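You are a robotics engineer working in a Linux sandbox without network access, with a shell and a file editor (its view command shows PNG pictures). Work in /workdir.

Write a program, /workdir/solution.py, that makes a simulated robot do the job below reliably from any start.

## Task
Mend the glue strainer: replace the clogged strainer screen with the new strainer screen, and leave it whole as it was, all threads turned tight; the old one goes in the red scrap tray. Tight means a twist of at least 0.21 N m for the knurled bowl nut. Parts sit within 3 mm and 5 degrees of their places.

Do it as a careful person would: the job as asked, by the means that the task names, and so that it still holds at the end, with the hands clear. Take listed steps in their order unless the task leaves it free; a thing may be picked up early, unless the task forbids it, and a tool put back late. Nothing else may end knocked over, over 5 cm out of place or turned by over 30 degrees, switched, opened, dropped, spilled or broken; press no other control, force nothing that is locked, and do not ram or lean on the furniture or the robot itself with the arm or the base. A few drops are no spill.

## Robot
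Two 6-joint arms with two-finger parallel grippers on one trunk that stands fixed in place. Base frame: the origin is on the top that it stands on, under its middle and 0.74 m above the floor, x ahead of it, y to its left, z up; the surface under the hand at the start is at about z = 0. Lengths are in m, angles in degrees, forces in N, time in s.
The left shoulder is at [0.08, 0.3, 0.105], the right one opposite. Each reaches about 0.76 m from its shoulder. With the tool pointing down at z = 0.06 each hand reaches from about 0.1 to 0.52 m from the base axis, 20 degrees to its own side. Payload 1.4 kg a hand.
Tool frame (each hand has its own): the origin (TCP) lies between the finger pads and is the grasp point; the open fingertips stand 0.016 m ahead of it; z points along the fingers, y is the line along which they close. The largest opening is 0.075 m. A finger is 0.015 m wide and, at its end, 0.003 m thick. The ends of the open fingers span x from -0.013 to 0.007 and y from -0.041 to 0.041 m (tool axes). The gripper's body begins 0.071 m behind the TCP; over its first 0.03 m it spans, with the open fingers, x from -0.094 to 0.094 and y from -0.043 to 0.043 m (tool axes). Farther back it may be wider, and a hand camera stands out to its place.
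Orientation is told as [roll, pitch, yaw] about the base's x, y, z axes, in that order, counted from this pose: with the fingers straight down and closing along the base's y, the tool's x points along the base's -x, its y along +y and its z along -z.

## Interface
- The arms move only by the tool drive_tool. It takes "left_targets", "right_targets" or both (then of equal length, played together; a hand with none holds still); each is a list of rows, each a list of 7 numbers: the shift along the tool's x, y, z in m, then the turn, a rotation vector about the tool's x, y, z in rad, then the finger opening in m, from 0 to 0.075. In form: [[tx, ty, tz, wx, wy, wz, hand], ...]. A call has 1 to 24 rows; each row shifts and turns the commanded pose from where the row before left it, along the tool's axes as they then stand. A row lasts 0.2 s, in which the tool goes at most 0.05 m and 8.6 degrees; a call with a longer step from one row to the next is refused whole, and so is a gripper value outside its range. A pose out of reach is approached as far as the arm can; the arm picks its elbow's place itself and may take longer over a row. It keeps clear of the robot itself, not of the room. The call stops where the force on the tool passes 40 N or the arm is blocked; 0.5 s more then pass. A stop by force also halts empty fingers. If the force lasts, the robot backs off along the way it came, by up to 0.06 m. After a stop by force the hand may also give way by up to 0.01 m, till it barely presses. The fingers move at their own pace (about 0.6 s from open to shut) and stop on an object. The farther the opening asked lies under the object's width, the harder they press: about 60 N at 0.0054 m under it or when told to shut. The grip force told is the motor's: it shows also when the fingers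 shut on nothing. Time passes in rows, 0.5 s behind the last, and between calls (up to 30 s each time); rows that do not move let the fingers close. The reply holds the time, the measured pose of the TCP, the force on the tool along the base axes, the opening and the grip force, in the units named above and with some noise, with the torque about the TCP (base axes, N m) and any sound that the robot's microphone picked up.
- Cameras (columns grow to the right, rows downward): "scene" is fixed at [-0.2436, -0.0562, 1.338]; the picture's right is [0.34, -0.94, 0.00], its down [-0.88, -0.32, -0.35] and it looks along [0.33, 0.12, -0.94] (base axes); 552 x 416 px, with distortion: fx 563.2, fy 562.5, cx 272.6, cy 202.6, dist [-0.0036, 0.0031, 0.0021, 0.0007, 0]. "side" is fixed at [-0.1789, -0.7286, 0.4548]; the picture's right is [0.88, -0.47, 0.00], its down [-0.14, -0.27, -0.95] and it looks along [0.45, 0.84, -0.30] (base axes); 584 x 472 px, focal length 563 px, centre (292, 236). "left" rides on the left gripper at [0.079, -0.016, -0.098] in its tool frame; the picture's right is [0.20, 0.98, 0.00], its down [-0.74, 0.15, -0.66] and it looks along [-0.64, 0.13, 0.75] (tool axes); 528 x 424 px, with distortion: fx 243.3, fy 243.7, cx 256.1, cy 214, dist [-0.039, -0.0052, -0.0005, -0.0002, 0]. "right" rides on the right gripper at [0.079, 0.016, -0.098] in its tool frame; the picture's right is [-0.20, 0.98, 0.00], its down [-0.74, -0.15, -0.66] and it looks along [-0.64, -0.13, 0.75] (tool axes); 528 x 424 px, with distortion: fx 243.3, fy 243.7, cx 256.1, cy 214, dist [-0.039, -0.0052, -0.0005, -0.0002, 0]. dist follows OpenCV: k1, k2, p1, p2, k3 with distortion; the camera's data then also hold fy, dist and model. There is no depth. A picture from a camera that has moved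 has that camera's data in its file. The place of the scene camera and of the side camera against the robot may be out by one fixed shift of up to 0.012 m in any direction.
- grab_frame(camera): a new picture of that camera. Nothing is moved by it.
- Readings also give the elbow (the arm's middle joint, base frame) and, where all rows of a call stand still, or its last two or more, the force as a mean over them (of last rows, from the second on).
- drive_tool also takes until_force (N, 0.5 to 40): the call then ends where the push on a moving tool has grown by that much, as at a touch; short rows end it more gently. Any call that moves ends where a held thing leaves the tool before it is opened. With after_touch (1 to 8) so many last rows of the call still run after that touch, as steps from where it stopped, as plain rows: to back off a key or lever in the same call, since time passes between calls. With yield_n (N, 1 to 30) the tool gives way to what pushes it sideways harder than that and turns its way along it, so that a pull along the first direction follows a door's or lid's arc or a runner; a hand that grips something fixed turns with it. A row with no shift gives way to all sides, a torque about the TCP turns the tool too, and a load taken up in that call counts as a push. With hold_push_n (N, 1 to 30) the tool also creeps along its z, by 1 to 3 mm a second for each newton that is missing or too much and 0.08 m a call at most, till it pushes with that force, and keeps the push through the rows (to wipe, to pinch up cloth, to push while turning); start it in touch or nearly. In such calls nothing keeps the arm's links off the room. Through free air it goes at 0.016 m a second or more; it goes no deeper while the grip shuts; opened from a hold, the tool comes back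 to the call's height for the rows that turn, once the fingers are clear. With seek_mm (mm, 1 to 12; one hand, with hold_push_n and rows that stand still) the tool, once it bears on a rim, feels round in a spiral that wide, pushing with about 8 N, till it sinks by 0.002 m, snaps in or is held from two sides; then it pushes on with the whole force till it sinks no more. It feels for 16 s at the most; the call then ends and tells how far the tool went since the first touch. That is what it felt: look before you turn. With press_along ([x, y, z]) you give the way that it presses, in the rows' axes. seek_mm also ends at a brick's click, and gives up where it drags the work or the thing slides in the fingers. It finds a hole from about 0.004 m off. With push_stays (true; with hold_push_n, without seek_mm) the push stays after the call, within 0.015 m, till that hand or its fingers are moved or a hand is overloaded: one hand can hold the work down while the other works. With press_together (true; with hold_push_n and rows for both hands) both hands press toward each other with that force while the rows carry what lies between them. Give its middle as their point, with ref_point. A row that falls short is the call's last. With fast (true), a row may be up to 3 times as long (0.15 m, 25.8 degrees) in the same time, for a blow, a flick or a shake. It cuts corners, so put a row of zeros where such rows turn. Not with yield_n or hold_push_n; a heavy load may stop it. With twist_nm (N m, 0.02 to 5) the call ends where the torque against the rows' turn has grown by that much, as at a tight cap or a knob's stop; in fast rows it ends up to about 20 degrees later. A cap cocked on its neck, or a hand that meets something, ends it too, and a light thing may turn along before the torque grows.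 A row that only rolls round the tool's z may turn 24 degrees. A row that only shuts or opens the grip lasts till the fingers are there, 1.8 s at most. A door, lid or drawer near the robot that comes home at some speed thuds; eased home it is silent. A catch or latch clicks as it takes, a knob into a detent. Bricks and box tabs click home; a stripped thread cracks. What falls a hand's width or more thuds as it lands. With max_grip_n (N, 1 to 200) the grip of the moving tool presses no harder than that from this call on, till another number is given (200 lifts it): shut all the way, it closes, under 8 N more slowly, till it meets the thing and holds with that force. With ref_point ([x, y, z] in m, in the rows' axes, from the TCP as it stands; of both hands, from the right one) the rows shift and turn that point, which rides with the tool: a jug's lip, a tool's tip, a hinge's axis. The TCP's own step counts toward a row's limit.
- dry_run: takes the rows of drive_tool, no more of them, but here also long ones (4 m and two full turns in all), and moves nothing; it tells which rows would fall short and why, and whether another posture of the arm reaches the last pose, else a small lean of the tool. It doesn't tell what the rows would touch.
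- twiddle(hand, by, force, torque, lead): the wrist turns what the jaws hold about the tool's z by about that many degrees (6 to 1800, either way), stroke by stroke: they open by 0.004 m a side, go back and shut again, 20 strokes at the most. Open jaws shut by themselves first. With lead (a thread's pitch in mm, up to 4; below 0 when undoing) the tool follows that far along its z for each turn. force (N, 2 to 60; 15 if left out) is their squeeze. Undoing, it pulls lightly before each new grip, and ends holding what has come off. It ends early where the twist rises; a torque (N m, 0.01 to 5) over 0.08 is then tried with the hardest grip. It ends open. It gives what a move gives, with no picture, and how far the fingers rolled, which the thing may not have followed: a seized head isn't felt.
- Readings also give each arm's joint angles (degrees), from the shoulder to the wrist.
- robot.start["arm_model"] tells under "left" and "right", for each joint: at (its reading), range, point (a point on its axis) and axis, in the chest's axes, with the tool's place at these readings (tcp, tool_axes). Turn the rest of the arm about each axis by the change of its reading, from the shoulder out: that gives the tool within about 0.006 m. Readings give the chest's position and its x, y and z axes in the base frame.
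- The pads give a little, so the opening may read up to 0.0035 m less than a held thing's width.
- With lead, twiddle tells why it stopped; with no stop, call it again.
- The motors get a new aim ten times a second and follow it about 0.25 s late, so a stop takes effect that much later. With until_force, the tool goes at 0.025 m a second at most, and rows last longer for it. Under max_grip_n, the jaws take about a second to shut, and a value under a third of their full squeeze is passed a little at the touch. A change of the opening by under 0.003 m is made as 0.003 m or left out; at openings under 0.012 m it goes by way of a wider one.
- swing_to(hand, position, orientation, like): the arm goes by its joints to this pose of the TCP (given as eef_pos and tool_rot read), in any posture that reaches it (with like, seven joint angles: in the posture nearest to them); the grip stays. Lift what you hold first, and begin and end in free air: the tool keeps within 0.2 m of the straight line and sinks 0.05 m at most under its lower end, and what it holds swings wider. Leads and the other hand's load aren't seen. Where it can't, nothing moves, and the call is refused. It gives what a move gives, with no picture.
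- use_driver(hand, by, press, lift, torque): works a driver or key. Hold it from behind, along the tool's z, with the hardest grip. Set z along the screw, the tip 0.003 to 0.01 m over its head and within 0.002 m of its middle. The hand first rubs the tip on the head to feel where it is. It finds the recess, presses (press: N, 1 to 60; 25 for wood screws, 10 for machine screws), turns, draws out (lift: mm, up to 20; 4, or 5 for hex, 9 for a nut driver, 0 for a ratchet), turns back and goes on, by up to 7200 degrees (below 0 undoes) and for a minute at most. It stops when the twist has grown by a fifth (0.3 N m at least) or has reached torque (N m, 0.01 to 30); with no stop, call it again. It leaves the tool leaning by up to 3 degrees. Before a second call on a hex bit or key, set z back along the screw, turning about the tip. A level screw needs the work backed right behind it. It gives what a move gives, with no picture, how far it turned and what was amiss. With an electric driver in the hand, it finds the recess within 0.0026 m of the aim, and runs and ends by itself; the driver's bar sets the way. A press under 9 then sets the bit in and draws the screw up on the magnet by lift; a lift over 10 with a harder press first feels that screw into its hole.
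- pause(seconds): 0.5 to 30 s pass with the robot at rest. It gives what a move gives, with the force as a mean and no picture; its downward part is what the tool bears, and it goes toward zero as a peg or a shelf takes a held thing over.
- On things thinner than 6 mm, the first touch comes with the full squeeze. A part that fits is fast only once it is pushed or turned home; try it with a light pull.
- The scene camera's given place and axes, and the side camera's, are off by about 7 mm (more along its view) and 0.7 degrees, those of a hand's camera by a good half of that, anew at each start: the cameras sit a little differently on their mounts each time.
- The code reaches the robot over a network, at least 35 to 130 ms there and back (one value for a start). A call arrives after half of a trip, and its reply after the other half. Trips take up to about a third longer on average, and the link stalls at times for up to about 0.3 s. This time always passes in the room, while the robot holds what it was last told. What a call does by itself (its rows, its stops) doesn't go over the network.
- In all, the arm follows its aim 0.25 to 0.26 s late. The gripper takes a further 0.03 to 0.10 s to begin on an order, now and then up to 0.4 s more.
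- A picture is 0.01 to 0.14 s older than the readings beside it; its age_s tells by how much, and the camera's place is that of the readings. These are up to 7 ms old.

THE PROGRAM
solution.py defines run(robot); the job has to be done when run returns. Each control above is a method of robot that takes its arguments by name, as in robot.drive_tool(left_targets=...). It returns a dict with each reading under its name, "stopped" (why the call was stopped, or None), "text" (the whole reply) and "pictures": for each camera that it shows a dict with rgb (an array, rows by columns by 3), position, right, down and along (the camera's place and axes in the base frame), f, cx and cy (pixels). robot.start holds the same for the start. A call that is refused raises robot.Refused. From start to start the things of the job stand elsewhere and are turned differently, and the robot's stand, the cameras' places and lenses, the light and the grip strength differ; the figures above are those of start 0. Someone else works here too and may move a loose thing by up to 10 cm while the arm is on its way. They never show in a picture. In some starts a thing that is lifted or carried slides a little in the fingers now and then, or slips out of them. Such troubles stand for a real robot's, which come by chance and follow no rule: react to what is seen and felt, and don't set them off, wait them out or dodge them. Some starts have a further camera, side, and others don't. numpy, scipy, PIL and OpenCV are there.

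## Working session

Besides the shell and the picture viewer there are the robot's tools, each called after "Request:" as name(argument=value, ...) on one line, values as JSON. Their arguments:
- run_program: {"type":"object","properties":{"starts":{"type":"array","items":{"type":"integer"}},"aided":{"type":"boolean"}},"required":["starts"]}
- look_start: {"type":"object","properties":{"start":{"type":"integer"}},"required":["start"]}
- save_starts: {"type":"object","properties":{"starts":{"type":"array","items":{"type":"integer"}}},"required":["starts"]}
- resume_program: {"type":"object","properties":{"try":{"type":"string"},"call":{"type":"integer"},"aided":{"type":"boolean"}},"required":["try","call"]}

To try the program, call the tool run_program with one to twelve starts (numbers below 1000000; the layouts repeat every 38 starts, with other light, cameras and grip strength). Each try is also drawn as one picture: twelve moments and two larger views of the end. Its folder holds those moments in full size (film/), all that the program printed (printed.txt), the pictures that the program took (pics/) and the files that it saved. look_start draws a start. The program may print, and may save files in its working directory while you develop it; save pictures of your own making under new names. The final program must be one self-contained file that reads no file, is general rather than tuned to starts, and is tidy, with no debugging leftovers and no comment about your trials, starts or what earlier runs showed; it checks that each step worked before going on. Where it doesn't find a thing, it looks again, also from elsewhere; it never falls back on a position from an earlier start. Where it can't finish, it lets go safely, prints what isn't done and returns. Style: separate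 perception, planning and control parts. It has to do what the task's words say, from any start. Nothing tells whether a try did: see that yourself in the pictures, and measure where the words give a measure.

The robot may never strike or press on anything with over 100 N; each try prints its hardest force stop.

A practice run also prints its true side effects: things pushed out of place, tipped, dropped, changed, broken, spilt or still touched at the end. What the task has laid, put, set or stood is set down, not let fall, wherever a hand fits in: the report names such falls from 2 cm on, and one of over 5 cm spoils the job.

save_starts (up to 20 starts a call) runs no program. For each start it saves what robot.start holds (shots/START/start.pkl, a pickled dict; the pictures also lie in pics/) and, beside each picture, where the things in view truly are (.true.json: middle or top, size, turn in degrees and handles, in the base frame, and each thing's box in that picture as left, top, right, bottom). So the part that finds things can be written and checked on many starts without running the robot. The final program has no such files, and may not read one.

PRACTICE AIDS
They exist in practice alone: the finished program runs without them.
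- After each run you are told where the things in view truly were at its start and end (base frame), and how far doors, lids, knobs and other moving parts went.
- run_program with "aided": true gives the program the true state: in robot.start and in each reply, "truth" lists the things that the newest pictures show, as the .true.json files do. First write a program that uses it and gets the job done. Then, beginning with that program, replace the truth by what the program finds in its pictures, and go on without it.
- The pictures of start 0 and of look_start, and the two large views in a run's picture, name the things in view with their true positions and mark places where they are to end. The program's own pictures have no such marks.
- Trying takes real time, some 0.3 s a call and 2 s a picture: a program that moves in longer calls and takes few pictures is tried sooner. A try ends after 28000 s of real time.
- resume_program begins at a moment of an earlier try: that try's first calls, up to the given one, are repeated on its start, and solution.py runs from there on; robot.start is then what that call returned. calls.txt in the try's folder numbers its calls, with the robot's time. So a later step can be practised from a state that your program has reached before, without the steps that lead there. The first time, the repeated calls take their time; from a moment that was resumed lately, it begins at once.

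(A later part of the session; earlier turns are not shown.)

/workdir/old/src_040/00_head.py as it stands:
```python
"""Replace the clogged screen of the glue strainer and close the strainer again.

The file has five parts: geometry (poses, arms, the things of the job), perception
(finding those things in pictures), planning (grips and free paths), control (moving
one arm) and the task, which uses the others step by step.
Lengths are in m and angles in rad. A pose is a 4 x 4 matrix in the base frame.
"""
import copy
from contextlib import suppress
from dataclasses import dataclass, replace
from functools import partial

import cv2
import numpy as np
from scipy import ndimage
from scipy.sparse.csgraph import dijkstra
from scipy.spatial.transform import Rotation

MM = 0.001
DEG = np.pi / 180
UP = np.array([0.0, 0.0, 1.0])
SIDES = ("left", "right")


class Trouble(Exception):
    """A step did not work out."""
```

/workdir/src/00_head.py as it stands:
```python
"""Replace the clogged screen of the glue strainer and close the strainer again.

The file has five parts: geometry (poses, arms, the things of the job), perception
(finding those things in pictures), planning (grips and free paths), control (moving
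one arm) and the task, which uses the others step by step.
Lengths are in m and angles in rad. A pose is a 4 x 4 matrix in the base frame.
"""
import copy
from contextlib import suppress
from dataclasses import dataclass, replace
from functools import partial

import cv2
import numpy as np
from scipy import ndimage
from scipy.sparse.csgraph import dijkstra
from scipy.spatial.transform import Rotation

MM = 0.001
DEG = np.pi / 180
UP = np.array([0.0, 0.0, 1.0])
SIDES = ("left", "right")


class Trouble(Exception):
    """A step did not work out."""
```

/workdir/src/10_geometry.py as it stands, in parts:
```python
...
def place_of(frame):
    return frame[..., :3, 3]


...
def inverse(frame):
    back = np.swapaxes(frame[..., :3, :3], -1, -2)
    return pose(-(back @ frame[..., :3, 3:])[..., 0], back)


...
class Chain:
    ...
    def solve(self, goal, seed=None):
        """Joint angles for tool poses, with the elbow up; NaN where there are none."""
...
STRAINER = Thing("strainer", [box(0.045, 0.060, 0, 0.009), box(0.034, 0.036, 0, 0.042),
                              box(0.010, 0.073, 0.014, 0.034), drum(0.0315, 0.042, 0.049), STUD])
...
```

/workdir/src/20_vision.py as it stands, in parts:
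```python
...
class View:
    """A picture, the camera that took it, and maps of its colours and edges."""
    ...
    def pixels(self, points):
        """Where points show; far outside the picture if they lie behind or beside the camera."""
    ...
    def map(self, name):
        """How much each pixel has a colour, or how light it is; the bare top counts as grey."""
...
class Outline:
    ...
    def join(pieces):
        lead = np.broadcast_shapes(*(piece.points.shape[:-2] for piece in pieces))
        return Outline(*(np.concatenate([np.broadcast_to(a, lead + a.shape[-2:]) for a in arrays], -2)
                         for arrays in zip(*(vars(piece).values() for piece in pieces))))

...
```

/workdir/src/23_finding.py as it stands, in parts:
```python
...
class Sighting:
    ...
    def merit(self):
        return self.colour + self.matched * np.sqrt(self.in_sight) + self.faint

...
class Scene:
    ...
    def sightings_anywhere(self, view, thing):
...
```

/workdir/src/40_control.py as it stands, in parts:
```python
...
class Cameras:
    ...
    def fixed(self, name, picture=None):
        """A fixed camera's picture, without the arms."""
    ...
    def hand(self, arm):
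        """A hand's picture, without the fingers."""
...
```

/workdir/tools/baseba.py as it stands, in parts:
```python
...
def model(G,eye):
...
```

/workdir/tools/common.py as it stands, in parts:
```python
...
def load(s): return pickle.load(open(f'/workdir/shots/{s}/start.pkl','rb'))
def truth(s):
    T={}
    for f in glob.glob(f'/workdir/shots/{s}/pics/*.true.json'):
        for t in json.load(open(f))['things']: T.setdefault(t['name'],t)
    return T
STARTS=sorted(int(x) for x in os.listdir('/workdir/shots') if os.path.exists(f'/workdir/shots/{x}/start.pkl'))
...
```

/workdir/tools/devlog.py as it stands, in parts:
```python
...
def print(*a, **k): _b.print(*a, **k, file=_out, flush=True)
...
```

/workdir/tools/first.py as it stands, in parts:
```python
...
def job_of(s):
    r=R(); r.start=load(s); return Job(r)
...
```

```bash
cd /workdir; cat src/40_control.py; cat /tmp/f1.py /tmp/f2.py /tmp/f3.py; cat tools/first.py
```

```text
# ======================================================================================
# Control
# ======================================================================================

ROWS_PER_CALL = 24
MOST_LEAD = np.repeat([8 * MM, 2.5 * DEG], 3)      # a tool that lags by more is held back by something


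class Arm:
    """Moves one arm. Poses given and returned are true ones, as far as its model knows."""

    def __init__(self, robot, side):
        self.robot, self.side, self.model = robot, side, ArmModel(robot.start, side)
        self.chain = self.model.chain
        self.take_reading(robot.start)
        self.aim = self.chain.forward(self.read)    # the commanded pose, as the motors see it
        self.lead = np.zeros(6)                     # the nudge by which the command has to lead here
        self.jaws = FULL_OPENING                    # the commanded opening
        self.load, self.in_hand = None, None        # the held part and its pose in the tool frame
        self.at_rest = self.read                    # its posture while the other arm works

    def value(self, name):
        return np.array(self.reading[f"{self.side}_{name}"])

    def opening(self):
        return float(self.value("opening"))

    def take_reading(self, reading):
        self.reading, self.read = reading, np.array(reading[f"{self.side}_joint angles"])[Chain.JOINTS] * DEG
        axes = Rotation.from_euler("xyz", self.value("tool_rot"), degrees=True).as_matrix()
        self.take_pose(pose(self.value("eef_pos"), axes @ FINGERS_DOWN))

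    def wake(self, reading):
        """Take over an arm that was left to itself, and has sunk a little."""
        self.take_reading(reading)
        self.aim = self.chain.forward(self.read)

    def take_pose(self, read_pose):
        q = self.chain.solve(read_pose, self.read)
        self.read = q if np.isfinite(q).all() else self.read

    def joints(self):
        return self.model.true_joints(self.read)

    def tool(self):
        return self.model.body.forward(self.joints())

    def load_frame(self):
        return self.tool() @ self.in_hand

    def holds(self, part):
        return abs(self.opening() - 2 * part.radius) < 4.5 * MM

    def aims_for(self, tools):
        """What the motors have to read for the tool to be truly at these poses."""
        q = self.model.body.solve(tools, self.joints())
        if not np.isfinite(q).all():
            raise Trouble("a pose is out of reach")
        return self.chain.forward(self.model.read_joints(q))

    def rows_to(self, aims):
        """Rows, none too long, that lead through the aims; with each, where it ends once it is rounded."""
        here = self.aim
        for aim in aims:
            whole = step_between(here, aim)
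            count = int(max(np.linalg.norm(whole[:3]) / 0.045, np.linalg.norm(whole[3:]) / (8.4 * DEG))) + 1
            for goal in nudge(here, np.outer(np.arange(1, count + 1) / count, whole)):
                change = inverse(here) @ goal
                step = np.round(np.r_[place_of(change), turn_vector(change[:3, :3])], 4)
                here = here @ pose(step[:3], turn(step[3:]))
                yield [*step.tolist(), self.jaws], here

    def send(self, aims, **options):
        """Send the motors through the aims. Returns why they did not go all the way, or None."""
        rows, ends = zip(*self.rows_to(aims))
        for first in range(0, len(rows), ROWS_PER_CALL):
            call = slice(first, first + ROWS_PER_CALL)
            try:
                self.take_reading(self.robot.drive_tool(**{f"{self.side}_targets": list(rows[call])}, **options))
            except self.robot.Refused as refusal:
                return str(refusal)
            hindrance = self.reading["stopped"] or next((key for key in self.reading if "out of reach" in key), None)
            self.aim = ends[call][-1]
            if hindrance:
                self.aim, self.lead = self.chain.forward(self.read), np.zeros(6)
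                return hindrance
        return None

    def drive(self, aims, **options):
        hindrance = self.send(aims, **options)
        if hindrance:
            raise Trouble(f"the {self.side} arm was held up: {hindrance}")

    def follow(self, postures):
        """Travel through free air along a route of joint angles."""
        fine = np.vstack([np.linspace(a, b, 60) for a, b in zip(postures, postures[1:])])
        aims = self.chain.forward(self.model.read_joints(fine))
        steps = step_between(aims[:-1], aims[1:])
        rows = np.max([np.linalg.norm(steps[:, :3], axis=1) / 0.025,
                       np.linalg.norm(steps[:, 3:], axis=1) / (6 * DEG),
                       np.abs(np.diff(fine, axis=0)).max(1) / (7 * DEG)], 0)
        clock = np.r_[0, np.cumsum(rows)]
        ticks = np.r_[np.linspace(0, clock[-1], int(clock[-1]) + 2)[1:], clock[-1]]
        q = np.stack([np.interp(ticks, clock, angles) for angles in fine.T], 1)
        self.lead = np.zeros(6)
        self.drive(self.chain.forward(self.model.read_joints(q)))

    def slide(self, tool, pace=0.012):
        """Go straight to a pose, by at most `pace` a row."""
        step = step_between(self.aim, nudge(self.aims_for(tool), self.lead))
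        count = int(max(np.linalg.norm(step[:3]) / pace, np.linalg.norm(step[3:]) / (6 * DEG))) + 1
        self.drive(nudge(self.aim, np.outer(np.r_[1:count + 1, count] / count, step)))

    def close_in(self, tool, pace=0.006):
        """Slide to a pose, making up for how far the soft joints now lag."""
        self.lead = np.clip(step_between(self.chain.forward(self.read), self.aim), -MOST_LEAD, MOST_LEAD)
        self.slide(tool, pace)

    def sweep(self, tools, **options):
        """Go through poses, one a row. Returns why the arm stopped early, or None."""
        return self.send(nudge(self.aims_for(tools), self.lead), **options)

    def settle(self, tool, within=0.8 * MM, tries=3):
        for _ in range(tries):
            miss = step_between(self.tool(), tool)
            if np.linalg.norm(miss[:3]) < within and np.linalg.norm(miss[3:]) < 0.6 * DEG:
                return
            self.close_in(tool)

    def twist(self, angle):
        """Turn the command about the upright. Returns the torque that the hand then feels about it."""
        self.drive([nudge(self.aim, [0, 0, 0, 0, 0, angle])] * 3)
        return self.value("torque")[2]

    def set_jaws(self, opening, force=None):
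        self.jaws = round(float(min(opening, FULL_OPENING)), 4)
        self.drive([self.aim], **({"max_grip_n": force} if force else {}))


class Cameras:
    """Takes pictures and says truly from where."""

    def __init__(self, robot, arms):
        self.robot, self.arms, self.errors = robot, arms, {}
        self.fixed_names = [name for name in ("scene", "side") if name in robot.start["pictures"]]

    def robot_solids(self, viewer=None):
        return [solid for arm in self.arms
                for solid in arm_capsules(arm.model.body, arm.joints(), arm is not viewer) + [foot_plate(arm.chain)]]

    def fixed(self, name, picture=None):
        """A fixed camera's picture, without the arms."""
        view = View(picture or self.robot.grab_frame(camera=name)["pictures"][name])
        arms = [arm_capsules(arm.model.body, arm.joints()) for arm in self.arms]
        if name not in self.errors:
            self.errors[name] = camera_error(view, [arm.chain for arm in self.arms], sum(arms, MAST[1:]))
        view.frame, view.robot = self.errors[name] @ view.given, self.robot_solids()
        for _, *links in arms:
            for link in links:
                view.leave_out(replace(link, pad=0.7 * link.pad).corners())
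        return view

    def bare(self, arm):
        view = View(self.robot.grab_frame(camera=arm.side)["pictures"][arm.side])
        arm.take_pose(view.given @ inverse(arm.model.mount))
        return view

    def hand(self, arm):
        """A hand's picture, without the fingers."""
        view = self.bare(arm)
        view.frame = arm.model.true_mount()
        for corners in finger_corners(arm.side, arm.opening()):
            view.leave_out(corners[[2, 3, 4, 5, 6]])
            view.leave_out(corners[[0, 1, 2, 6]])
        view.frame, view.height_doubt, view.robot = arm.model.camera(arm.read), 2.5 * MM, self.robot_solids(arm)
        return view
import sys; sys.path.insert(0,'/workdir/tools')
from first import *
from multiprocessing import Pool
def one(s):
    job=job_of(s); T=truth(s); sc=job.scene; pics=job.robot.start['pictures']; out={}
    views={n:job.cameras.fixed(n,pics[n]) for n in job.cameras.fixed_names}
    job.search(LEAFLET,[[v] for v in views.values()]+[[View(pics[x]) for x in SIDES]])
    t=T.get('leaflet'); f=sc.frames.get(LEAFLET)
    out['leaflet']=None if f is None else (np.nan if t is None else np.linalg.norm(carry(f@LEAFLET_BOARD,np.array([[0,0,LEAFLET_LENGTH/2]]))[0][:2]-np.array(t['centre'])[:2])*1e3)
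    t=T.get('knurled bowl nut') or T.get('clear strainer bowl')
    for n,v in views.items():
        b=sc.sightings_anywhere(v,STRAINER)[0]
        out[n]=(np.inf if b.frame is None else np.linalg.norm(place_of(b.frame)[:2]-np.array(t['centre'])[:2])*1e3,b.colour,b.in_sight,b.matched,b.merit())
    return s,out
if __name__=='__main__':
    with Pool(2) as p: R=dict(p.map(one,STARTS))
    pickle.dump(R,open('/tmp/f1.pkl','wb'))
    print(len(R),'with side',sum('side' in o for o in R.values()))
    for s,o in R.items():
        if o['scene'][4]<1.15 or o['scene'][0]>8 or o['leaflet'] is None or o['leaflet']>25:
            print(s,'leaflet',o['leaflet'] and round(o['leaflet']),*['| %s err %.0f col %.2f sight %.2f match %.2f merit %.2f'%(n,*o[n]) for n in ('scene','side') if n in o])
import sys; sys.path.insert(0,'/workdir/tools')
from first import *
from multiprocessing import Pool
def setup(s):
    job=job_of(s); sc=job.scene; pics=job.robot.start['pictures']
    views=[[job.cameras.fixed(n,pics[n])] for n in job.cameras.fixed_names]
    job.search(LEAFLET,views+[[View(pics[x]) for x in SIDES]])
    for t in (STRAINER,TRAY): job.search(t,views)
    return job,views
def one(s):
    job,views=setup(s); sc=job.scene
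    if STRAINER not in sc.frames: return s,None
    true=sc.frames.pop(STRAINER); false=[]
    for (v,) in views:
        fr=sc.free(v,STRAINER,grid(*sc.search_area(STRAINER))); fr=fr[np.linalg.norm(place_of(fr)-place_of(true),axis=1)>0.06]
        false.append(round(float(sight(v,STRAINER,fr,[],5).merit()),2))
    sc.frames[STRAINER]=true
    for a in job.arms: a.at_rest=resting_posture(job.free_space(a))
    near=job.nearest_arm(job.stud()); far=job.other(near); pts=job.stud()+np.outer([0,0.15],UP)
    return s,(place_of(true)[:2].round(2).tolist(),false,[len(viewpoints(job.free_space(a),pts,m)) for a in (near,far) for m in (0.05,0.035,0.021)])
if __name__=='__main__':
    with Pool(2) as p: R=dict(p.map(one,[s for s in STARTS if s<1040]))
    F=np.array([o[1] for o in R.values() if o]); print('false merits',np.percentile(F,[50,90,97,100],axis=0).T.round(2).tolist())
    for s,o in R.items():
        if s<1000: print(s,o)
import sys; sys.path.insert(0,'/workdir/tools'); sys.path.insert(0,'/tmp')
from f2 import *
import cen
cen.g['LOG']=lambda tag,**k: print('  ',tag,'sight %.2f match %.2f'%(k['fit'].in_sight,k['fit'].matched),step_between(k['expected'],k['fit'].frame)/np.repeat([MM,DEG],3)) if tag=='strainer' else None
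job,views=setup(185); sc=job.scene; sc.pin_strainer(views[0][0]); sc.stack[0]=sc.new_screen
for a in job.arms: a.at_rest=resting_posture(job.free_space(a)); a.model.anchor=sc.frames[STRAINER]
arm=job.arms[1]; pts=job.stud()+np.outer([0,0.15],UP)
def count(): return [len(viewpoints(job.free_space(arm),pts,m)) for m in (0.05,0.035,0.021)]
print(count())
def pic(n):
    f=glob.glob(f'/workdir/runs/043_start185/pics/{n:03d}_*.png')[0]; p=json.load(open(f[:-3]+'json')); p['rgb']=cv2.imread(f)[:,:,::-1]
    job.robot.grab_frame=lambda camera:{'pictures':{camera:p}}
    v=View(p); arm.read=arm.chain.solve(v.given@inverse(arm.model.mount))
for n,op in ((429,0.075),(431,0.045),(433,0.025),(435,0.075)):
    pic(n); learn_fingers(arm.model,job.cameras.bare(arm),op); print(n,len(arm.model.sightings),arm.model.values[12:18]/np.repeat([MM,DEG],3))
print(count(),arm.read/DEG)
pic(436); v=job.cameras.hand(arm); print(learn_strainer(arm.model,v,arm.read,sc.stack)); print(arm.model.values[:6]/DEG,count())
from redo import draw
save('m.png',cv2.resize(draw(v,strainer_outline(eyes_in(arm.model.strainer(arm.model.values),v),sc.stack).moved(arm.model.strainer(arm.model.values))),None,fx=1.6,fy=1.6))
"""What the first pictures give for the strainer (and others), against the truth."""
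from cen import *
import sys
class R:
    class Refused(Exception): pass
def job_of(s):
    r=R(); r.start=load(s); return Job(r)
def first(s,things=None):
    job=job_of(s); T=truth(s); sc=job.scene; pics=job.robot.start['pictures']; out={}
    views={n:job.cameras.fixed(n,pics[n]) for n in job.cameras.fixed_names}
    job.search(LEAFLET,[[v] for v in views.values()]+[[View(pics[x]) for x in SIDES]])
    true={STRAINER:T['knurled bowl nut'],TRAY:T.get('red scrap tray')}
    for thing in things or (STRAINER,):
        for n,v in views.items():
            b=sc.sightings_anywhere(v,thing)[0]
            t=true[thing]
            err=np.inf if b.frame is None or t is None else np.linalg.norm(place_of(b.frame)[:2]-np.array(t.get('centre'))[:2])
            out[thing.name,n]=(err*1e3,b.colour,b.in_sight,b.matched,b.merit())
    return out
if __name__=='__main__':
    for s in map(int,sys.argv[1:]):
        print(s,*['%s %s err %.0f col %.2f sight %.2f match %.2f merit %.2f |'%(*k,*v) for k,v in first(s).items()])
```

```bash
cd /workdir; cat tools/cen.py | head -30; ls runs/043_start182 runs/043_start181/pics | head -30; sed -n 1,200p src/21_things.py
```

```text
import sys; sys.path.insert(0,'/workdir/tools')
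from common import *
import types
m=types.ModuleType('sol'); sys.modules['sol']=m; g=m.__dict__
for f in sorted(glob.glob('/workdir/src/*.py')): exec(compile(open(f).read(),f,'exec'),g)
g['LOG']=lambda *a,**k: None
globals().update({k:v for k,v in g.items() if not k.startswith('__')})
np.set_printoptions(precision=1,suppress=True,linewidth=200)
def build(e):
    v=View(e['pic']); v.frame=e['frame']; v.open=np.unpackbits(e['open'])[:v.open.size].reshape(v.open.shape); v.height_doubt=e['doubt']; v.robot=[Solid(*s) for s in e['robot']]
    sc=Scene(); parts={p.name:p for p in sc.stack+[sc.new_screen]}; things={t.name:t for t in (STRAINER,TRAY,LEAFLET,sc.new_screen)}
    sc.stack=[parts[n] for n in e['stack']]; sc.frames={things[n]:f for n,f in e['frames'].items()}; part=parts[e['name']]; sc.frames.pop(part,None); sc.doubt(part)
    return v,sc,part
runs/043_start181/pics:
000_left.json
000_left.png
000_right.json
000_right.png
000_scene.json
000_scene.png
000_side.json
000_side.png
004_scene.json
004_scene.png
005_side.json
005_side.png
011_left.json
011_left.png
013_left.json
013_left.png
015_left.json
015_left.png
017_left.json
017_left.png
019_left.json
019_left.png
022_left.json
022_left.png
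024_left.json
024_left.png
027_left.json
027_left.png
029_left.json
# ---- what the things look like

BOWL_TINGE = 0.04       # how much more "glassy" the bowl's wall makes what is behind it


@dataclass
class Looks:
    """How to know a thing in a picture."""
    outline: object         # gives the Outline for an eye in the thing's frame
    colour: object          # tells for a view and poses how well the colours agree, up to about 1
    middle: np.ndarray      # a point that has to be in sight
    faint: float = 0.0      # how much its faint edges have to make up for a weak colour


def eyes_in(frames, view):
    return carry(inverse(frames), view.eye()[None])[..., 0, :]


def spots(*rows):
    """A colour test from rows of (colour, points that have it, weight). Points out of sight count little."""
    def test(view, frames):
        total = 0
        for colour, points, weight in rows:
            pixels = view.pixels(carry(frames, points))
            in_sight = np.maximum(view.at(view.open, pixels).mean(-1), 0.5)
            total = total + weight * view.at(view.map(colour), pixels).mean(-1) / in_sight
        return total
    return test


def ring(radius, height, count=8):
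    return arc(radius, height, 0.0, np.pi, count, "any").points


def frame_of_points(half_x, half_y, height):
    """Points round a level rectangle."""
    return box_outline(UP, half_x, half_y, height, height, 5, "any").points


def part_outline(part, eye, count=36):
    """A part's silhouette, the rim and the hole of the end that shows, and what is seen through the bowl."""
    shape, radius = part.shape(), part.radius
    eye = carry(inverse(shape), eye[..., None, :])[..., 0, :]
    (middle, half), above, below = facing(eye, radius), eye[..., 2] > part.height, eye[..., 2] < 0
    pieces = [drum_outline(eye, radius, part.hub, part.height, count, part.tint, "any" if part.is_clear() else None)]
    for rim, end, shows in ((part.height, part.height, above), (part.hub, 0, below)):
        if shows.any():
            pieces.append(arc(radius, rim, middle, half, count // 2, "any", 0.5 * shows * (half > 0.3)))
        if shows.any() and (end or not part.is_clear()):
            pieces.append(arc(part.hole, end, middle, np.pi, int(count * part.hole / radius) + 2,
                              "dark" if part.tint in ("brass", "any") else "any", shows))
    if part.hub and below.any():
        pieces.append(arc(HUB_RADIUS, 0, middle, np.pi, count // 4, "any", 0.5 * below))
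    if part.is_clear():
        pieces += [arc(radius - BOWL_WALL, 0, middle, np.pi, count, "any", 0.5),
                   arc(radius, part.height - BOWL_TOP, middle, half, count // 2, "any", 0.5 * (half > 0.3))]
    return Outline.join(pieces).moved(shape)


def part_colour(part, view, frames):
    """How well the colours just inside and outside a part's silhouette suit it."""
    frames = frames @ part.shape()
    eyes = eyes_in(frames, view)
    rim = drum_outline(eyes, part.radius, part.hub, part.height, 12, "any")
    centre = view.pixels(carry(frames, np.outer([part.hub + part.height], UP) / 2))
    spokes = view.pixels(carry(frames, rim.points)) - centre
    inner, outer = centre + 0.75 * spokes, centre + 1.3 * spokes
    weight = rim.weight[..., 0] * view.at(view.open, inner)

    def at(colour, pixels):
        return view.at(view.map(colour), pixels)

    def step(colour):
        return (at(colour, inner) - at(colour, outer)) * view.at(view.open, outer)

    def mean(values):
        return (values * weight).sum(-1) / np.maximum(weight.sum(-1), 0.6 * rim.weight.sum((-2, -1)))

    if part.is_clear():
        tinged = np.clip(2 - 2 * np.abs(step("glassy") / BOWL_TINGE - 1), -0.3, 1)
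        gleams = np.where(rim.points[..., 2] == part.height, 0.8 * ramp(step("level"), 0, 0.1), -1)
        return 0.65 * mean(np.maximum(tinged, gleams))
    if part.tint == "any":
        tinted = -mean(at("coloured", inner))
    else:
        tinted = mean(at(part.tint, inner) - 0.7 * at(part.tint, outer))
    if part.tint in ("red", "blue"):
        return tinted
    end = np.multiply.outer(part.height * (eyes[..., 2] > 0), UP)[..., None, :]
    hole, wall = (at("level", view.pixels(carry(frames, ring(radius, 0) + end))).mean(-1)
                  for radius in (part.hole / 2, part.hole + 2 * MM))
    dark_hole = ramp(wall - hole, 0.1, 0.9) * (np.abs(eyes[..., 2] - part.height / 2) > part.height / 2)
    if part.tint == "brass":
        return 0.75 * tinted + 0.35 * dark_hole
    lighter = mean(np.clip(step("level") / 0.15, -1, 1))
    return tinted + 0.7 * np.maximum(dark_hole, lighter * part.lies())


def part_looks(part):
    return Looks(partial(part_outline, part), partial(part_colour, part), part.top() * UP, 0.6 * part.is_clear())


def foot_outline(eye):
    """The strainer's blue plate, the block on it and the two brass fittings."""
    pieces = [box_outline(eye, 44 * MM, 58.3 * MM, 0, 8.4 * MM, 24, "blue"),
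              box_outline(eye, 33.6 * MM, 35.9 * MM, 8.4 * MM, 39.9 * MM, 12, "not blue")]
    radius, end = 6.2 * MM, 69.2 * MM
    for side in (-1, 1):
        frame = pose(24.2 * MM * UP, turn([-side * np.pi / 2, 0, 0]))
        local = carry(inverse(frame), eye[..., None, :])[..., 0, :]
        rim = facing(local, radius)[0] + np.pi * (local[..., 2] > end)
        pieces += [flanks(local, radius, 48 * MM, end, 6, "brass").moved(frame),
                   arc(radius, end, rim, 1.0, 4, "brass").moved(frame)]
    return pieces


def seated_outline(part, eye):
    """A part on the stud, in the strainer's frame."""
    return part_outline(part, eye - part.seat * UP).moved(pose(part.seat * UP))


def strainer_outline(eye, stack):
    """The strainer with the given parts on its stud."""
    plate, block, *fittings = foot_outline(eye)
    _, body, pipes, *above = STRAINER.body
    above += [part.body[0].moved(pose(part.seat * UP)) for part in stack]
    pieces = [plate.behind([body, pipes] + above, eye), block.behind([pipes] + above, eye)]
    pieces += [piece.behind([body] + above, eye) for piece in fittings]
    for x, y in ((1, 1), (1, -1), (-1, 1), (-1, -1)):
        at = np.array([x * 34.9, y * 49.9, 0]) * MM
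        bolt = drum_outline(eye - at, 4.3 * MM, 8.4 * MM, 10 * MM, 6, "not blue").moved(pose(at))
        pieces.append(bolt.behind([body, pipes] + above, eye))
    names, far = [part.name for part in stack], facing(eye, STUD_RADIUS)[0] + np.pi
    if "nut" in names:
        pieces.append(seated_outline(stack[-1], eye))
    else:
        foot = max([0.056] + [part.seat + part.height + 0.003 for part in stack])
        if foot < 0.120:
            pieces.append(flanks(eye, 3.6 * MM, foot, 0.124, int((0.124 - foot) / 0.004), "any"))
        pieces += [flanks(eye, 3.85 * MM, max(foot, 0.130), 0.143, 6, "any"),
                   arc(2.6 * MM, STUD_TOP, far, 1.0, 6, "any")]
    if "bowl" not in names:
        pieces.append(arc(28.5 * MM, 47.4 * MM, far, 1.3, 16, "dark", 0.5).behind(above[1:], eye))
    return Outline.join(pieces)


def strainer_looks():
    """The whole strainer from afar."""
    def outline(eye):
        return Outline.join(foot_outline(eye)[:1] + [drum_outline(eye, 16 * MM, 0.138, 0.151, 18, "brass")])

    fittings = np.array([(0, y, 0.028) for y in (-0.064, -0.052, 0.052, 0.064)])
    return Looks(outline, spots(("blue", frame_of_points(0.040, 0.053, 0.008), 1.5),
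                                ("blue", frame_of_points(0.056, 0.070, 0), -1), ("brass", fittings, 0.5),
                                ("brass", ring(0.010, 0.151), 0.5), ("coloured", ring(0.022, 0.060), -0.3)),
                 0.04 * UP)


def tray_looks():
    half_x, half_y = TRAY_HALF
    inside = np.vstack([frame_of_points(half_x - 0.005, half_y - 0.005, TRAY_HEIGHT),
                        frame_of_points(half_x / 2, half_y / 2, TRAY_HEIGHT / 2)])
    return Looks(lambda eye: box_outline(eye, half_x, half_y, 0, TRAY_HEIGHT, 12, "red"),
                 spots(("red", inside, 1), ("red", frame_of_points(half_x + 0.018, half_y + 0.018, 0.015), -1)),
                 TRAY_HEIGHT * UP)


def leaflet_looks():
    """The board's edges and the coloured drawings on it."""
    def on_board(*places):
        spread = [(0, y + dy, z + dz) for y, z in places for dy, dz in ((-8, 0), (8, 0), (0, -5), (0, 5))]
        return carry(LEAFLET_BOARD, np.array(spread) * MM)

    corners = np.array([(0, y * LEAFLET_HALF_WIDTH, z * LEAFLET_LENGTH) for y, z in ((1, 0), (-1, 0), (-1, 1), (1, 1))])
    edges = Outline.join([segment(a, b, unit(corners.mean(0) - (a + b) / 2), 20, "light")
                          for a, b in zip(corners, np.roll(corners, 1, 0))]).moved(LEAFLET_BOARD)
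    blue = on_board((-53, 214), (-88, 263), (-128, 90), (-189, 90), (-128, 49), (-189, 49), (-60, 28), (140, 158))
    blank = on_board(*[(y, z) for y in (190, 85, -10, -115) for z in (60, 225)], (-100, 290), (-170, 290))
    colour = spots(("blue", blue, 1), ("red", on_board((150, 78), (116, 127)), 0.5),
                   ("brass", on_board((49, 78), (13, 128)), 0.5), ("coloured", blank, -0.3))
    return Looks(lambda eye: edges, colour, LEAFLET_BOARD[:3, 2] * LEAFLET_LENGTH / 3)


def looks_of(thing):
    if isinstance(thing, Part):
        return part_looks(thing)
    return {STRAINER: strainer_looks, TRAY: tray_looks, LEAFLET: leaflet_looks}[thing]()


def robot_feet_outline(eye, chains):
    """The plates on which the arms stand, and the foot of the mast."""
    plates = [box_outline(eye - [*chain.base, 0], 0.035, 0.100, 0, 0.002, 24, "dark").moved(pose((*chain.base, 0)))
              for chain in chains]
    return Outline.join(plates + [drum_outline(eye, 0.05, 0, 0.045, 30, "any")])


# The outlines of the right hand's fingers as its camera sees them, each from the outer edge of
# its root over the tip to the inner edge, in mm from the finger's face. The left hand mirrors them.
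FINGER_EDGES = {-1: [(5.0, -23.8, -63.7), (7.7, -20.9, -49.9), (7.5, -6.1, -14.0), (7.3, -1.7, 13.0),
                     (4.8, -0.5, 15.8), (-6.3, 0.0, 14.5), (-53.8, -2.9, -36.3)],
```

```bash
cd /workdir; python - <<'E'
import pickle,numpy as np
R=pickle.load(open('/tmp/f1.pkl','rb'))
for n in ('scene','side'):
    m=np.array([o[n] for o in R.values() if n in o]); print(n,len(m),'true merit pct',np.percentile(m[m[:,0]<15,4],[0,1,5,25,50]).round(2),'false',m[m[:,0]>=15][:,[0,4]].round(2).tolist())
E
```

```text
scene 158 true merit pct [0.83 1.22 1.45 2.28 2.42] false []
side 158 true merit pct [0.57 0.66 0.84 1.04 1.26] false [[19.43, 1.21], [15.85, 1.04], [15.86, 0.92], [22.47, 1.07], [113.97, 0.55], [17.48, 0.87], [26.38, 0.8], [59.48, 0.85], [26.03, 0.88], [268.13, 0.29], [22.73, 0.99], [16.16, 1.35], [25.25, 0.85], [29.35, 0.9], [28.39, 0.77], [26.24, 0.75], [30.41, 0.93], [26.21, 1.0], [19.82, 0.98], [32.5, 0.91], [272.79, 0.42], [31.14, 0.92], [24.07, 0.83], [25.36, 0.98]]
```

```bash
cd /workdir; ls -d runs/*182* shots/182; ls runs/*182*/pics; python - <<'E'
import cv2,glob,numpy as np
d=glob.glob('/workdir/runs/*start182')[0]
fs=sorted(glob.glob(d+'/pics/*_scene.png'))
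cv2.imwrite('/workdir/view/m.png',np.hstack([cv2.imread(f) for f in fs[:2]]))
E
```

```text
runs/043_start182
shots/182
000_left.json
000_left.png
000_right.json
000_right.png
000_scene.json
000_scene.png
000_side.json
000_side.png
004_scene.json
004_scene.png
005_side.json
005_side.png
```

View /workdir/view/m.png

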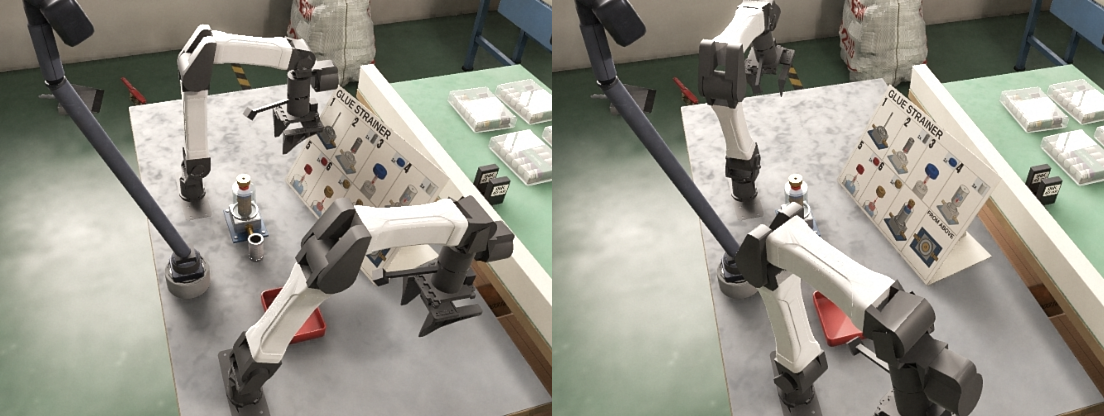

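```bash
cd /workdir; sed -n 1,135p src/20_vision.py
```

```text
# ======================================================================================
# Perception
# ======================================================================================

# A tint is a direction in log(red, green, blue) in which a thing stands out.
TINTS = {"blue": (-1, 0, 1), "not blue": (1, 0, -1), "red": (1, -1, 0), "brass": (0.6, 0.6, -0.9),
         "dark": (-0.4, -0.4, -0.4), "light": (0.4, 0.4, 0.4), "glassy": (-7, 3.5, 3.5), "any": (0, 0, 0)}


def ramp(value, low, high):
    return np.clip((value - low) / (high - low), 0, 1)


def blocked(eye, points, solids, grow=0.0):
    """Whether a solid lies between the eye and each point."""
    hidden = np.zeros(points.shape[:-1], bool)
    for solid in solids:
        half = np.add(solid.half, solid.pad + grow)
        start = (eye - place_of(solid.frame)) @ solid.frame[:3, :3]
        span = (points - eye) @ solid.frame[:3, :3]
        span = np.where(np.abs(span) < 1e-9, 1e-9, span)
        ends = (-half - start) / span, (half - start) / span
        enter, leave = np.minimum(*ends).max(-1), np.maximum(*ends).min(-1)
        if solid.round:
            square = (span[..., :2] ** 2).sum(-1)
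            middle = -(span[..., :2] @ start[:2]) / square
            width = middle ** 2 - (start[:2] @ start[:2] - half[0] ** 2) / square
            width = np.sign(width) * np.sqrt(np.abs(width))
            enter, leave = np.maximum(enter, middle - width), np.minimum(leave, middle + width)
        hidden |= (enter < leave) & (enter > 0) & (enter < 1)
    return hidden


class View:
    """A picture, the camera that took it, and maps of its colours and edges."""

    def __init__(self, picture):
        self.given = pose(picture["position"], squared_up([picture[k] for k in ("right", "down", "along")]))
        self.frame = self.given
        self.focal = np.array([picture["f"], picture.get("fy", picture["f"])])
        self.centre = np.array([picture["cx"], picture["cy"]])
        self.dist = picture.get("dist", np.zeros(5))
        self.rgb = cv2.GaussianBlur(np.asarray(picture["rgb"], np.float32), (0, 0), 0.5)
        self.size = np.array(self.rgb.shape[1::-1])
        self.open = np.ones(self.rgb.shape[:2], np.uint8)      # 0 where the hand itself shows
        self.maps = {}
        self.height_doubt = 0.0     # how far the camera's height over the top may be off
        self.robot = []             # solids: the robot as it stood

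    def eye(self):
        return place_of(self.frame)

    def pixels(self, points):
        """Where points show; far outside the picture if they lie behind or beside the camera."""
        local = (points - self.eye()) @ self.frame[:3, :3]
        depth = np.maximum(local[..., 2], 1e-6)
        x, y = local[..., 0] / depth, local[..., 1] / depth
        k1, k2, p1, p2, k3 = self.dist
        r2 = np.minimum(x * x + y * y, 3.0)
        gain = 1 + r2 * (k1 + r2 * (k2 + r2 * k3))
        bent = [x * (gain + 2 * p1 * y) + p2 * r2, y * (gain + 2 * p2 * x) + p1 * r2]
        return np.clip(np.stack(bent, -1) * self.focal + self.centre, -1e4, 1e4)

    def at(self, image, pixels):
        """The values of a map at pixels; 0 outside it and on the hand."""
        column, row = np.moveaxis(np.rint(pixels).astype(int), -1, 0)
        inside = (column > 0) & (column < self.size[0] - 1) & (row > 0) & (row < self.size[1] - 1)
        column, row = column * inside, row * inside
        return image[row, column] * (inside & (self.open[row, column] > 0))

    def shows(self, points):
        return self.at(self.open, self.pixels(points)) > 0

    def leave_out(self, corners):
        hull = cv2.convexHull(np.rint(self.pixels(corners)).astype(np.int32))
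        cv2.fillConvexPoly(self.open, hull, 0)
        cv2.polylines(self.open, [hull], True, 0, 4)

    def colours_at(self, pixels):
        pixels = pixels.astype(np.float32)
        return cv2.remap(self.rgb, pixels[..., 0], pixels[..., 1], cv2.INTER_LINEAR,
                         borderMode=cv2.BORDER_REPLICATE)

    def map(self, name):
        """How much each pixel has a colour, or how light it is; the bare top counts as grey."""
        if name not in self.maps:
            logs = np.log(self.rgb + 8)
            top = self.pixels(np.mgrid[-0.04:0.3:0.01, -0.45:0.45:0.01, 0:1].reshape(3, -1).T)
            top = top[self.at(self.open, top) > 0]
            grey = np.log(self.colours_at(top[None])[0] + 8) if len(top) > 100 else logs.reshape(-1, 3)
            level = logs.mean(-1) - np.median(grey.mean(1))
            red, green, blue = np.moveaxis(logs - np.median(grey - grey.mean(1, keepdims=True), 0), -1, 0)
            self.maps.update(red=ramp(red - green, 0.4, 0.7), blue=ramp(blue - red, 0.2, 0.5),
                             brass=ramp(green - blue, 0.2, 0.5) * ramp(red - green, -0.05, 0.05),
                             coloured=ramp(np.ptp([red, green, blue], axis=0), 0.2, 0.45),
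                             level=level,
                             glassy=cv2.GaussianBlur((green + blue) / 2 - red, (0, 0), 1.2))
        return self.maps[name]

    def edges(self, blur):
        """Complex map: the strength of edges, from 0 to 1, at twice the angle of their normal."""
        if blur not in self.maps:
            logs = cv2.GaussianBlur(np.log(self.rgb + 20), (0, 0), 0.7)
            dx, dy = (cv2.Sobel(logs, -1, *order, scale=1 / 8) for order in ((1, 0), (0, 1)))
            xx, yy, xy = (cv2.GaussianBlur(m.mean(-1), (0, 0), blur) for m in (dx * dx, dy * dy, dx * dy))
            self.maps[blur] = (xx - yy + 2j * xy) / (xx + yy + 0.015 ** 2 / blur)
        return self.maps[blur]


@dataclass
class Outline:
    """Points on the edges of a thing, as seen from one or many eyes."""
    points: np.ndarray      # (..., n, 3)
    along: np.ndarray       # the edge's direction
    inward: np.ndarray      # toward the side that has the tint
    tint: np.ndarray
    weight: np.ndarray      # (..., n, 1); 0 where the edge is not to be seen

    @staticmethod
    def of(points, along, inward, tint, weight=1.0):
        *vectors, weight = np.broadcast_arrays(points, along, inward, np.array(TINTS[tint], float),
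                                               np.asarray(weight, float)[..., None])
        return Outline(*vectors, weight[..., :1])

    @staticmethod
    def join(pieces):
        lead = np.broadcast_shapes(*(piece.points.shape[:-2] for piece in pieces))
        return Outline(*(np.concatenate([np.broadcast_to(a, lead + a.shape[-2:]) for a in arrays], -2)
                         for arrays in zip(*(vars(piece).values() for piece in pieces))))

    def moved(self, frame):
        axes = np.swapaxes(frame[..., :3, :3], -1, -2)
        return Outline(carry(frame, self.points), self.along @ axes, self.inward @ axes, self.tint, self.weight)

    def part(self, chosen):
```

```bash
cd /workdir; cat > /tmp/f4.py <<'E'
import sys; sys.path.insert(0,'/workdir/tools')
from first import *
R=pickle.load(open('/tmp/f1.pkl','rb'))
worst=sorted(R,key=lambda s:R[s]['scene'][4])[:8]; print([(s,np.round(R[s]['scene'],2).tolist()) for s in worst])
tiles=[]
for s in worst[:5]+[0]:
    job=job_of(s); T=truth(s); v=job.cameras.fixed('scene',job.robot.start['pictures']['scene'])
    t=T.get('knurled bowl nut') or T.get('clear strainer bowl'); c=v.pixels(np.array([[*t['centre'][:2],0.04]]))[0].astype(int)
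    rgb=job.robot.start['pictures']['scene']['rgb']; cut=lambda im: cv2.resize(im[c[1]-45:c[1]+45,c[0]-45:c[0]+45],None,fx=2.2,fy=2.2,interpolation=cv2.INTER_CUBIC)
    b=(np.clip(v.map('blue'),0,1)*255).astype(np.uint8); 
    tiles.append(np.vstack([cut(rgb),cut(np.dstack([b]*3))]))
cv2.imwrite('/workdir/view/m.png',np.hstack(tiles)[:,:,::-1])
E
OMP_NUM_THREADS=1 python /tmp/f4.py
```

```text
[(182, [5.65, 0.37, 1.0, 0.46, 0.83]), (1099, [1.63, 0.49, 1.0, 0.73, 1.22]), (1029, [1.65, 0.49, 1.0, 0.73, 1.23]), (1014, [2.46, 0.63, 1.0, 0.61, 1.24]), (1084, [0.34, 0.66, 0.97, 0.59, 1.24]), (19, [1.06, 0.81, 1.0, 0.44, 1.25]), (1037, [1.93, 0.7, 1.0, 0.67, 1.37]), (1009, [1.9, 0.67, 1.0, 0.73, 1.4])]
```

View /workdir/view/m.png

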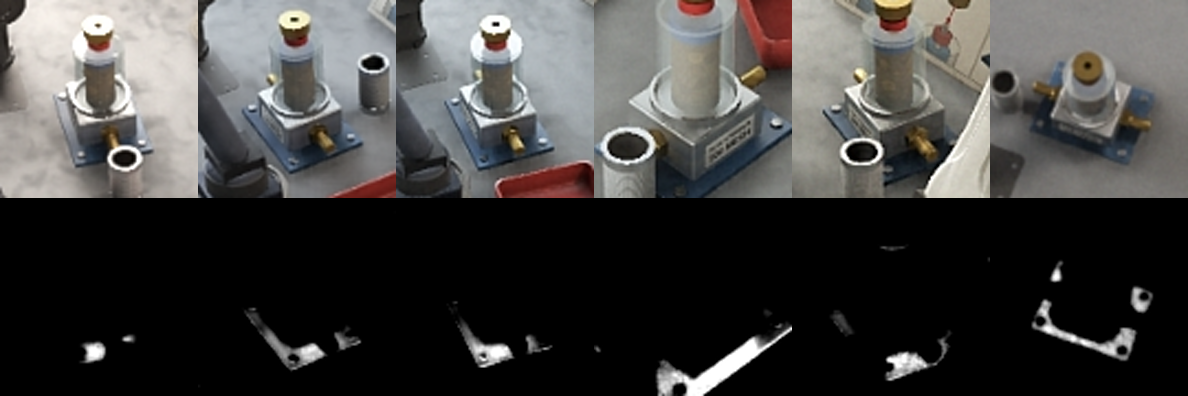

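```bash
cd /workdir; sed -n 135,260p src/20_vision.py; grep -n "STRAINER\b\|ROUND_STUD\|STUD_TOP\|^BENCH" src/10_geometry.py src/00_head.py src/21_things.py | head -20
```

```text
    def part(self, chosen):
        return Outline(*(values[chosen] for values in vars(self).values()))

    def behind(self, solids, eye, grow=1.5 * MM):
        """The outline without what the solids hide."""
        seen = ~blocked(eye, self.points, solids, grow)
        return Outline(self.points, self.along, self.inward, self.tint, self.weight * seen[..., None])


def segment(start, end, inward, count, tint, weight=1.0):
    start, end = np.asarray(start, float)[..., None, :], np.asarray(end, float)[..., None, :]
    points = start + (end - start) * ((np.arange(count)[:, None] + 1) / (count + 1))
    return Outline.of(points, unit(end - start), np.asarray(inward, float)[..., None, :], tint,
                      np.asarray(weight)[..., None])


def arc(radius, height, middle, half, count, tint, weight=1.0):
    """Part of a level circle about the z axis, reaching `half` to either side of the angle `middle`."""
    angles = np.asarray(middle)[..., None] + np.multiply.outer(half, (2 * np.arange(count) + 1) / count - 1)
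    outward = np.stack([np.cos(angles), np.sin(angles), 0 * angles], -1)
    return Outline.of(radius * outward + height * UP, np.cross(UP, outward), -outward, tint,
                      np.asarray(weight)[..., None])


def facing(eye, radius):
    """The direction of the eye from the z axis, and half the angle of a cylinder that it sees."""
    away = np.maximum(np.hypot(eye[..., 0], eye[..., 1]), radius)
    return np.arctan2(eye[..., 1], eye[..., 0]), np.arccos(radius / away)


def flanks(eye, radius, bottom, top, count, tint):
    """The two lines that bound an upright cylinder."""
    middle, half = facing(eye, radius)
    lines = []
    for angle in (middle - half, middle + half):
        outward = np.stack([np.cos(angle), np.sin(angle), 0 * angle], -1)
        foot = radius * outward
        lines.append(segment(foot + bottom * UP, foot + top * UP, -outward, count, tint, half > 0.3))
    return Outline.join(lines)


def drum_outline(eye, radius, bottom, top, count, tint, top_tint=None):
    """The silhouette of a cylinder along z."""
    middle, half = facing(eye, radius)
    pieces = [flanks(eye, radius, bottom, top, int(count * (top - bottom) / radius / 7) + 1, tint)]
    for level, shows, end_tint in ((top, eye[..., 2] > top, top_tint or tint), (bottom, eye[..., 2] < bottom, tint)):
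        if shows.any():
            pieces.append(arc(radius, level, middle + np.pi, np.pi - half, count, end_tint, shows))
        if not shows.all():
            pieces.append(arc(radius, level, middle, half, count * 2 // 3, end_tint, ~shows & (half > 0.3)))
    return Outline.join(pieces)


def box_outline(eye, half_x, half_y, bottom, top, count, tint):
    """The silhouette of a level box from above, without its upright edges."""
    pieces = []
    for x, y in ((1, 0), (0, 1), (-1, 0), (0, -1)):
        outward = np.array([x, y, 0.0])
        middle, side = outward * [half_x, half_y, 0], np.array([-y * half_x, x * half_y, 0])
        middle = middle + np.where((eye - middle) @ outward > 0, bottom, top)[..., None] * UP
        pieces.append(segment(middle - side, middle + side, -outward, count, tint))
    return Outline.join(pieces)


def likeness(view, outline, blur):
    """From about 0 to 1, how well the picture's edges run along outlines (..., n)."""
    pixels = view.pixels(outline.points)
    along = view.pixels(outline.points + 0.2 * MM * outline.along) - pixels
    along = along[..., 0] + 1j * along[..., 1]
    agreement = -(view.at(view.edges(blur), pixels) * np.conj(along) ** 2).real / (np.abs(along) ** 2 + 1e-12)
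    weight = outline.weight[..., 0]
    return (agreement * weight).sum(-1) / np.maximum(weight.sum(-1), 1)


def trace(view, outline, reach):
    """Look across an outline, `reach` pixels either way, for the edges it stands for.

    Returns the pixels found, the normals there, their weights, and which points were in sight.
    """
    pixels = view.pixels(outline.points)
    along = unit(view.pixels(outline.points + 0.1 * MM * outline.along) - pixels)
    normals = np.stack([-along[:, 1], along[:, 0]], 1)
    inward = view.pixels(outline.points + 0.1 * MM * outline.inward) - pixels
    normals *= np.where((normals * inward).sum(1) < 0, -1, 1)[:, None]
    shifts = np.arange(-reach - 1.5, reach + 1.6, 0.25)
    across = pixels[:, None] + shifts[:, None] * normals[:, None]
    colours = np.mean([view.colours_at(across + shift * along[:, None]) for shift in (-1, 0, 1)], 0)
    strength = np.linalg.norm(colours[:, 9:-3] - colours[:, 3:-9], axis=-1)
    logs = np.log(colours + 8)
    tinted = ((logs[:, 12:] - logs[:, :-12]) * outline.tint[:, None]).sum(-1)
    strength = np.where(outline.tint.any(1)[:, None], (strength + 8) * ramp(tinted, 0, 0.2), strength)
    shifts = shifts[6:-6]
    peaks = strength == ndimage.maximum_filter1d(strength, 5, axis=1)
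    peaks[:, [0, -1]] = False
    merit = peaks * np.sqrt(strength) * np.exp(-(shifts / reach) ** 2)
    best = merit.argmax(1)
    in_sight = (view.at(view.open, pixels) > 0) & (outline.weight[:, 0] > 0)
    found = ramp((strength * peaks)[np.arange(len(best)), best], 4, 12) * in_sight
    return pixels + shifts[best, None] * normals, normals, found * outline.weight[:, 0], in_sight


@dataclass
class Fit:
    """A thing's pose as fitted to the edges in one picture."""
    frame: np.ndarray
    rates: np.ndarray       # |rates @ nudge - misses| is how badly a nudged pose fits the edges alone
    misses: np.ndarray
    in_sight: float         # share of the outline that could be seen
    matched: float          # share of that which lies on an edge


EDGE_NOISE = 0.7    # pixels


def fit_outline(view, outline_from, start, spread, reaches, hiders=()):
    """Move a thing from `start` till its outline lies on the picture's edges.

    outline_from(eye) gives the outline in the thing's own frame; `spread` holds the
    standard deviations, or the covariance, of the nudge that may be needed.
    """
    stiffness = np.linalg.inv(np.diag(np.square(spread)) if np.ndim(spread) == 1 else spread)
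    step, probes = np.zeros(6), np.vstack([np.zeros(6), 1e-6 * np.eye(6)])
    for reach in reaches:
        frame = nudge(start, step)
        outline = outline_from(carry(inverse(frame), view.eye()[None])[0])
        found, normals, weight, in_sight = trace(view, outline.moved(frame).behind(hiders, view.eye()), reach)
src/10_geometry.py:268:STUD_RADIUS, STUD_TOP = 4 * MM, 143.4 * MM
src/10_geometry.py:270:STUD = drum(STUD_RADIUS, 0.042, STUD_TOP)
src/10_geometry.py:271:ROUND_STUD = drum(0.035, 0.042, 0.15)       # where a lost part may be caught
src/10_geometry.py:272:STRAINER = Thing("strainer", [box(0.045, 0.060, 0, 0.009), box(0.034, 0.036, 0, 0.042),
src/10_geometry.py:287:BENCH = np.array([(-0.23, 0.42), (-0.62, 0.62)])    # how far the top reaches from the strainer, in x and y
src/21_things.py:125:    _, body, pipes, *above = STRAINER.body
src/21_things.py:141:                   arc(2.6 * MM, STUD_TOP, far, 1.0, 6, "any")]
src/21_things.py:187:    return {STRAINER: strainer_looks, TRAY: tray_looks, LEAFLET: leaflet_looks}[thing]()
```

```bash
cd /workdir; cat > /tmp/f5.py <<'E'
import sys; sys.path.insert(0,'/workdir/tools')
from first import *
from multiprocessing import Pool
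def picture(f):
    p=json.load(open(f[:-3]+'json')); p['rgb']=cv2.imread(f)[:,:,::-1]; return p
def one(d):
    s=int(d.split('start')[1])
    if s not in STARTS: return None
    job=job_of(s); sc=job.scene; T=truth(s); t=T.get('knurled bowl nut') or T.get('clear strainer bowl')
    fs=sorted(f for f in glob.glob(d+'/pics/*.png') if ('left' in f or 'right' in f) and not f.split('/')[-1].startswith('000'))
    if len(fs)<8: return None
    out=[]
    for f in fs[4:7]:
        p=picture(f); arm=job.arms['right' in f.split('/')[-1]]; job.robot.grab_frame=lambda camera:{'pictures':{camera:p}}
        arm.read=arm.chain.solve(View(p).given@inverse(arm.model.mount))
        v=job.cameras.hand(arm); b=sc.sightings_anywhere(v,STRAINER)[0]
        out.append('err %3.0f col %.2f m %.2f =%.2f'%(np.linalg.norm(place_of(b.frame)[:2]-np.array(t['centre'])[:2])*1e3,b.colour,b.matched,b.merit()))
    return s,out
if __name__=='__main__':
    ds=sorted(glob.glob('/workdir/runs/04[0-3]_start*'))
    with Pool(2) as p:
        for r in p.map(one,ds):
            if r: print(r[0],' | '.join(r[1]))
E
python -c "
import sys; sys.path.insert(0,'tools')
from common import *; print(STARTS)"; OMP_NUM_THREADS=1 python /tmp/f5.py
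```

```text
[0, 1, 2, 3, 4, 5, 6, 7, 9, 10, 11, 12, 13, 14, 15, 16, 17, 18, 19, 20, 21, 22, 23, 24, 25, 26, 27, 28, 29, 30, 31, 32, 33, 34, 35, 36, 37, 182, 185, 1000, 1001, 1002, 1003, 1004, 1005, 1006, 1007, 1008, 1009, 1010, 1011, 1012, 1013, 1014, 1015, 1016, 1017, 1018, 1019, 1020, 1021, 1022, 1023, 1024, 1025, 1026, 1027, 1028, 1029, 1030, 1031, 1032, 1033, 1034, 1035, 1036, 1037, 1038, 1039, 1040, 1041, 1042, 1043, 1044, 1045, 1046, 1047, 1048, 1049, 1050, 1051, 1052, 1053, 1054, 1055, 1056, 1057, 1058, 1059, 1060, 1061, 1062, 1063, 1064, 1065, 1066, 1067, 1068, 1069, 1070, 1071, 1072, 1073, 1074, 1075, 1076, 1077, 1078, 1079, 1080, 1081, 1082, 1083, 1084, 1085, 1086, 1087, 1088, 1089, 1090, 1091, 1092, 1093, 1094, 1095, 1096, 1097, 1098, 1099, 1100, 1101, 1102, 1103, 1104, 1105, 1106, 1107, 1108, 1109, 1111, 1112, 1113, 1114, 1115, 1116, 1117, 1118, 1119]
185 err   7 col 0.83 m 0.63 =1.39 | err   8 col 1.28 m 0.51 =1.76 | err   9 col 0.84 m 0.61 =1.36
```

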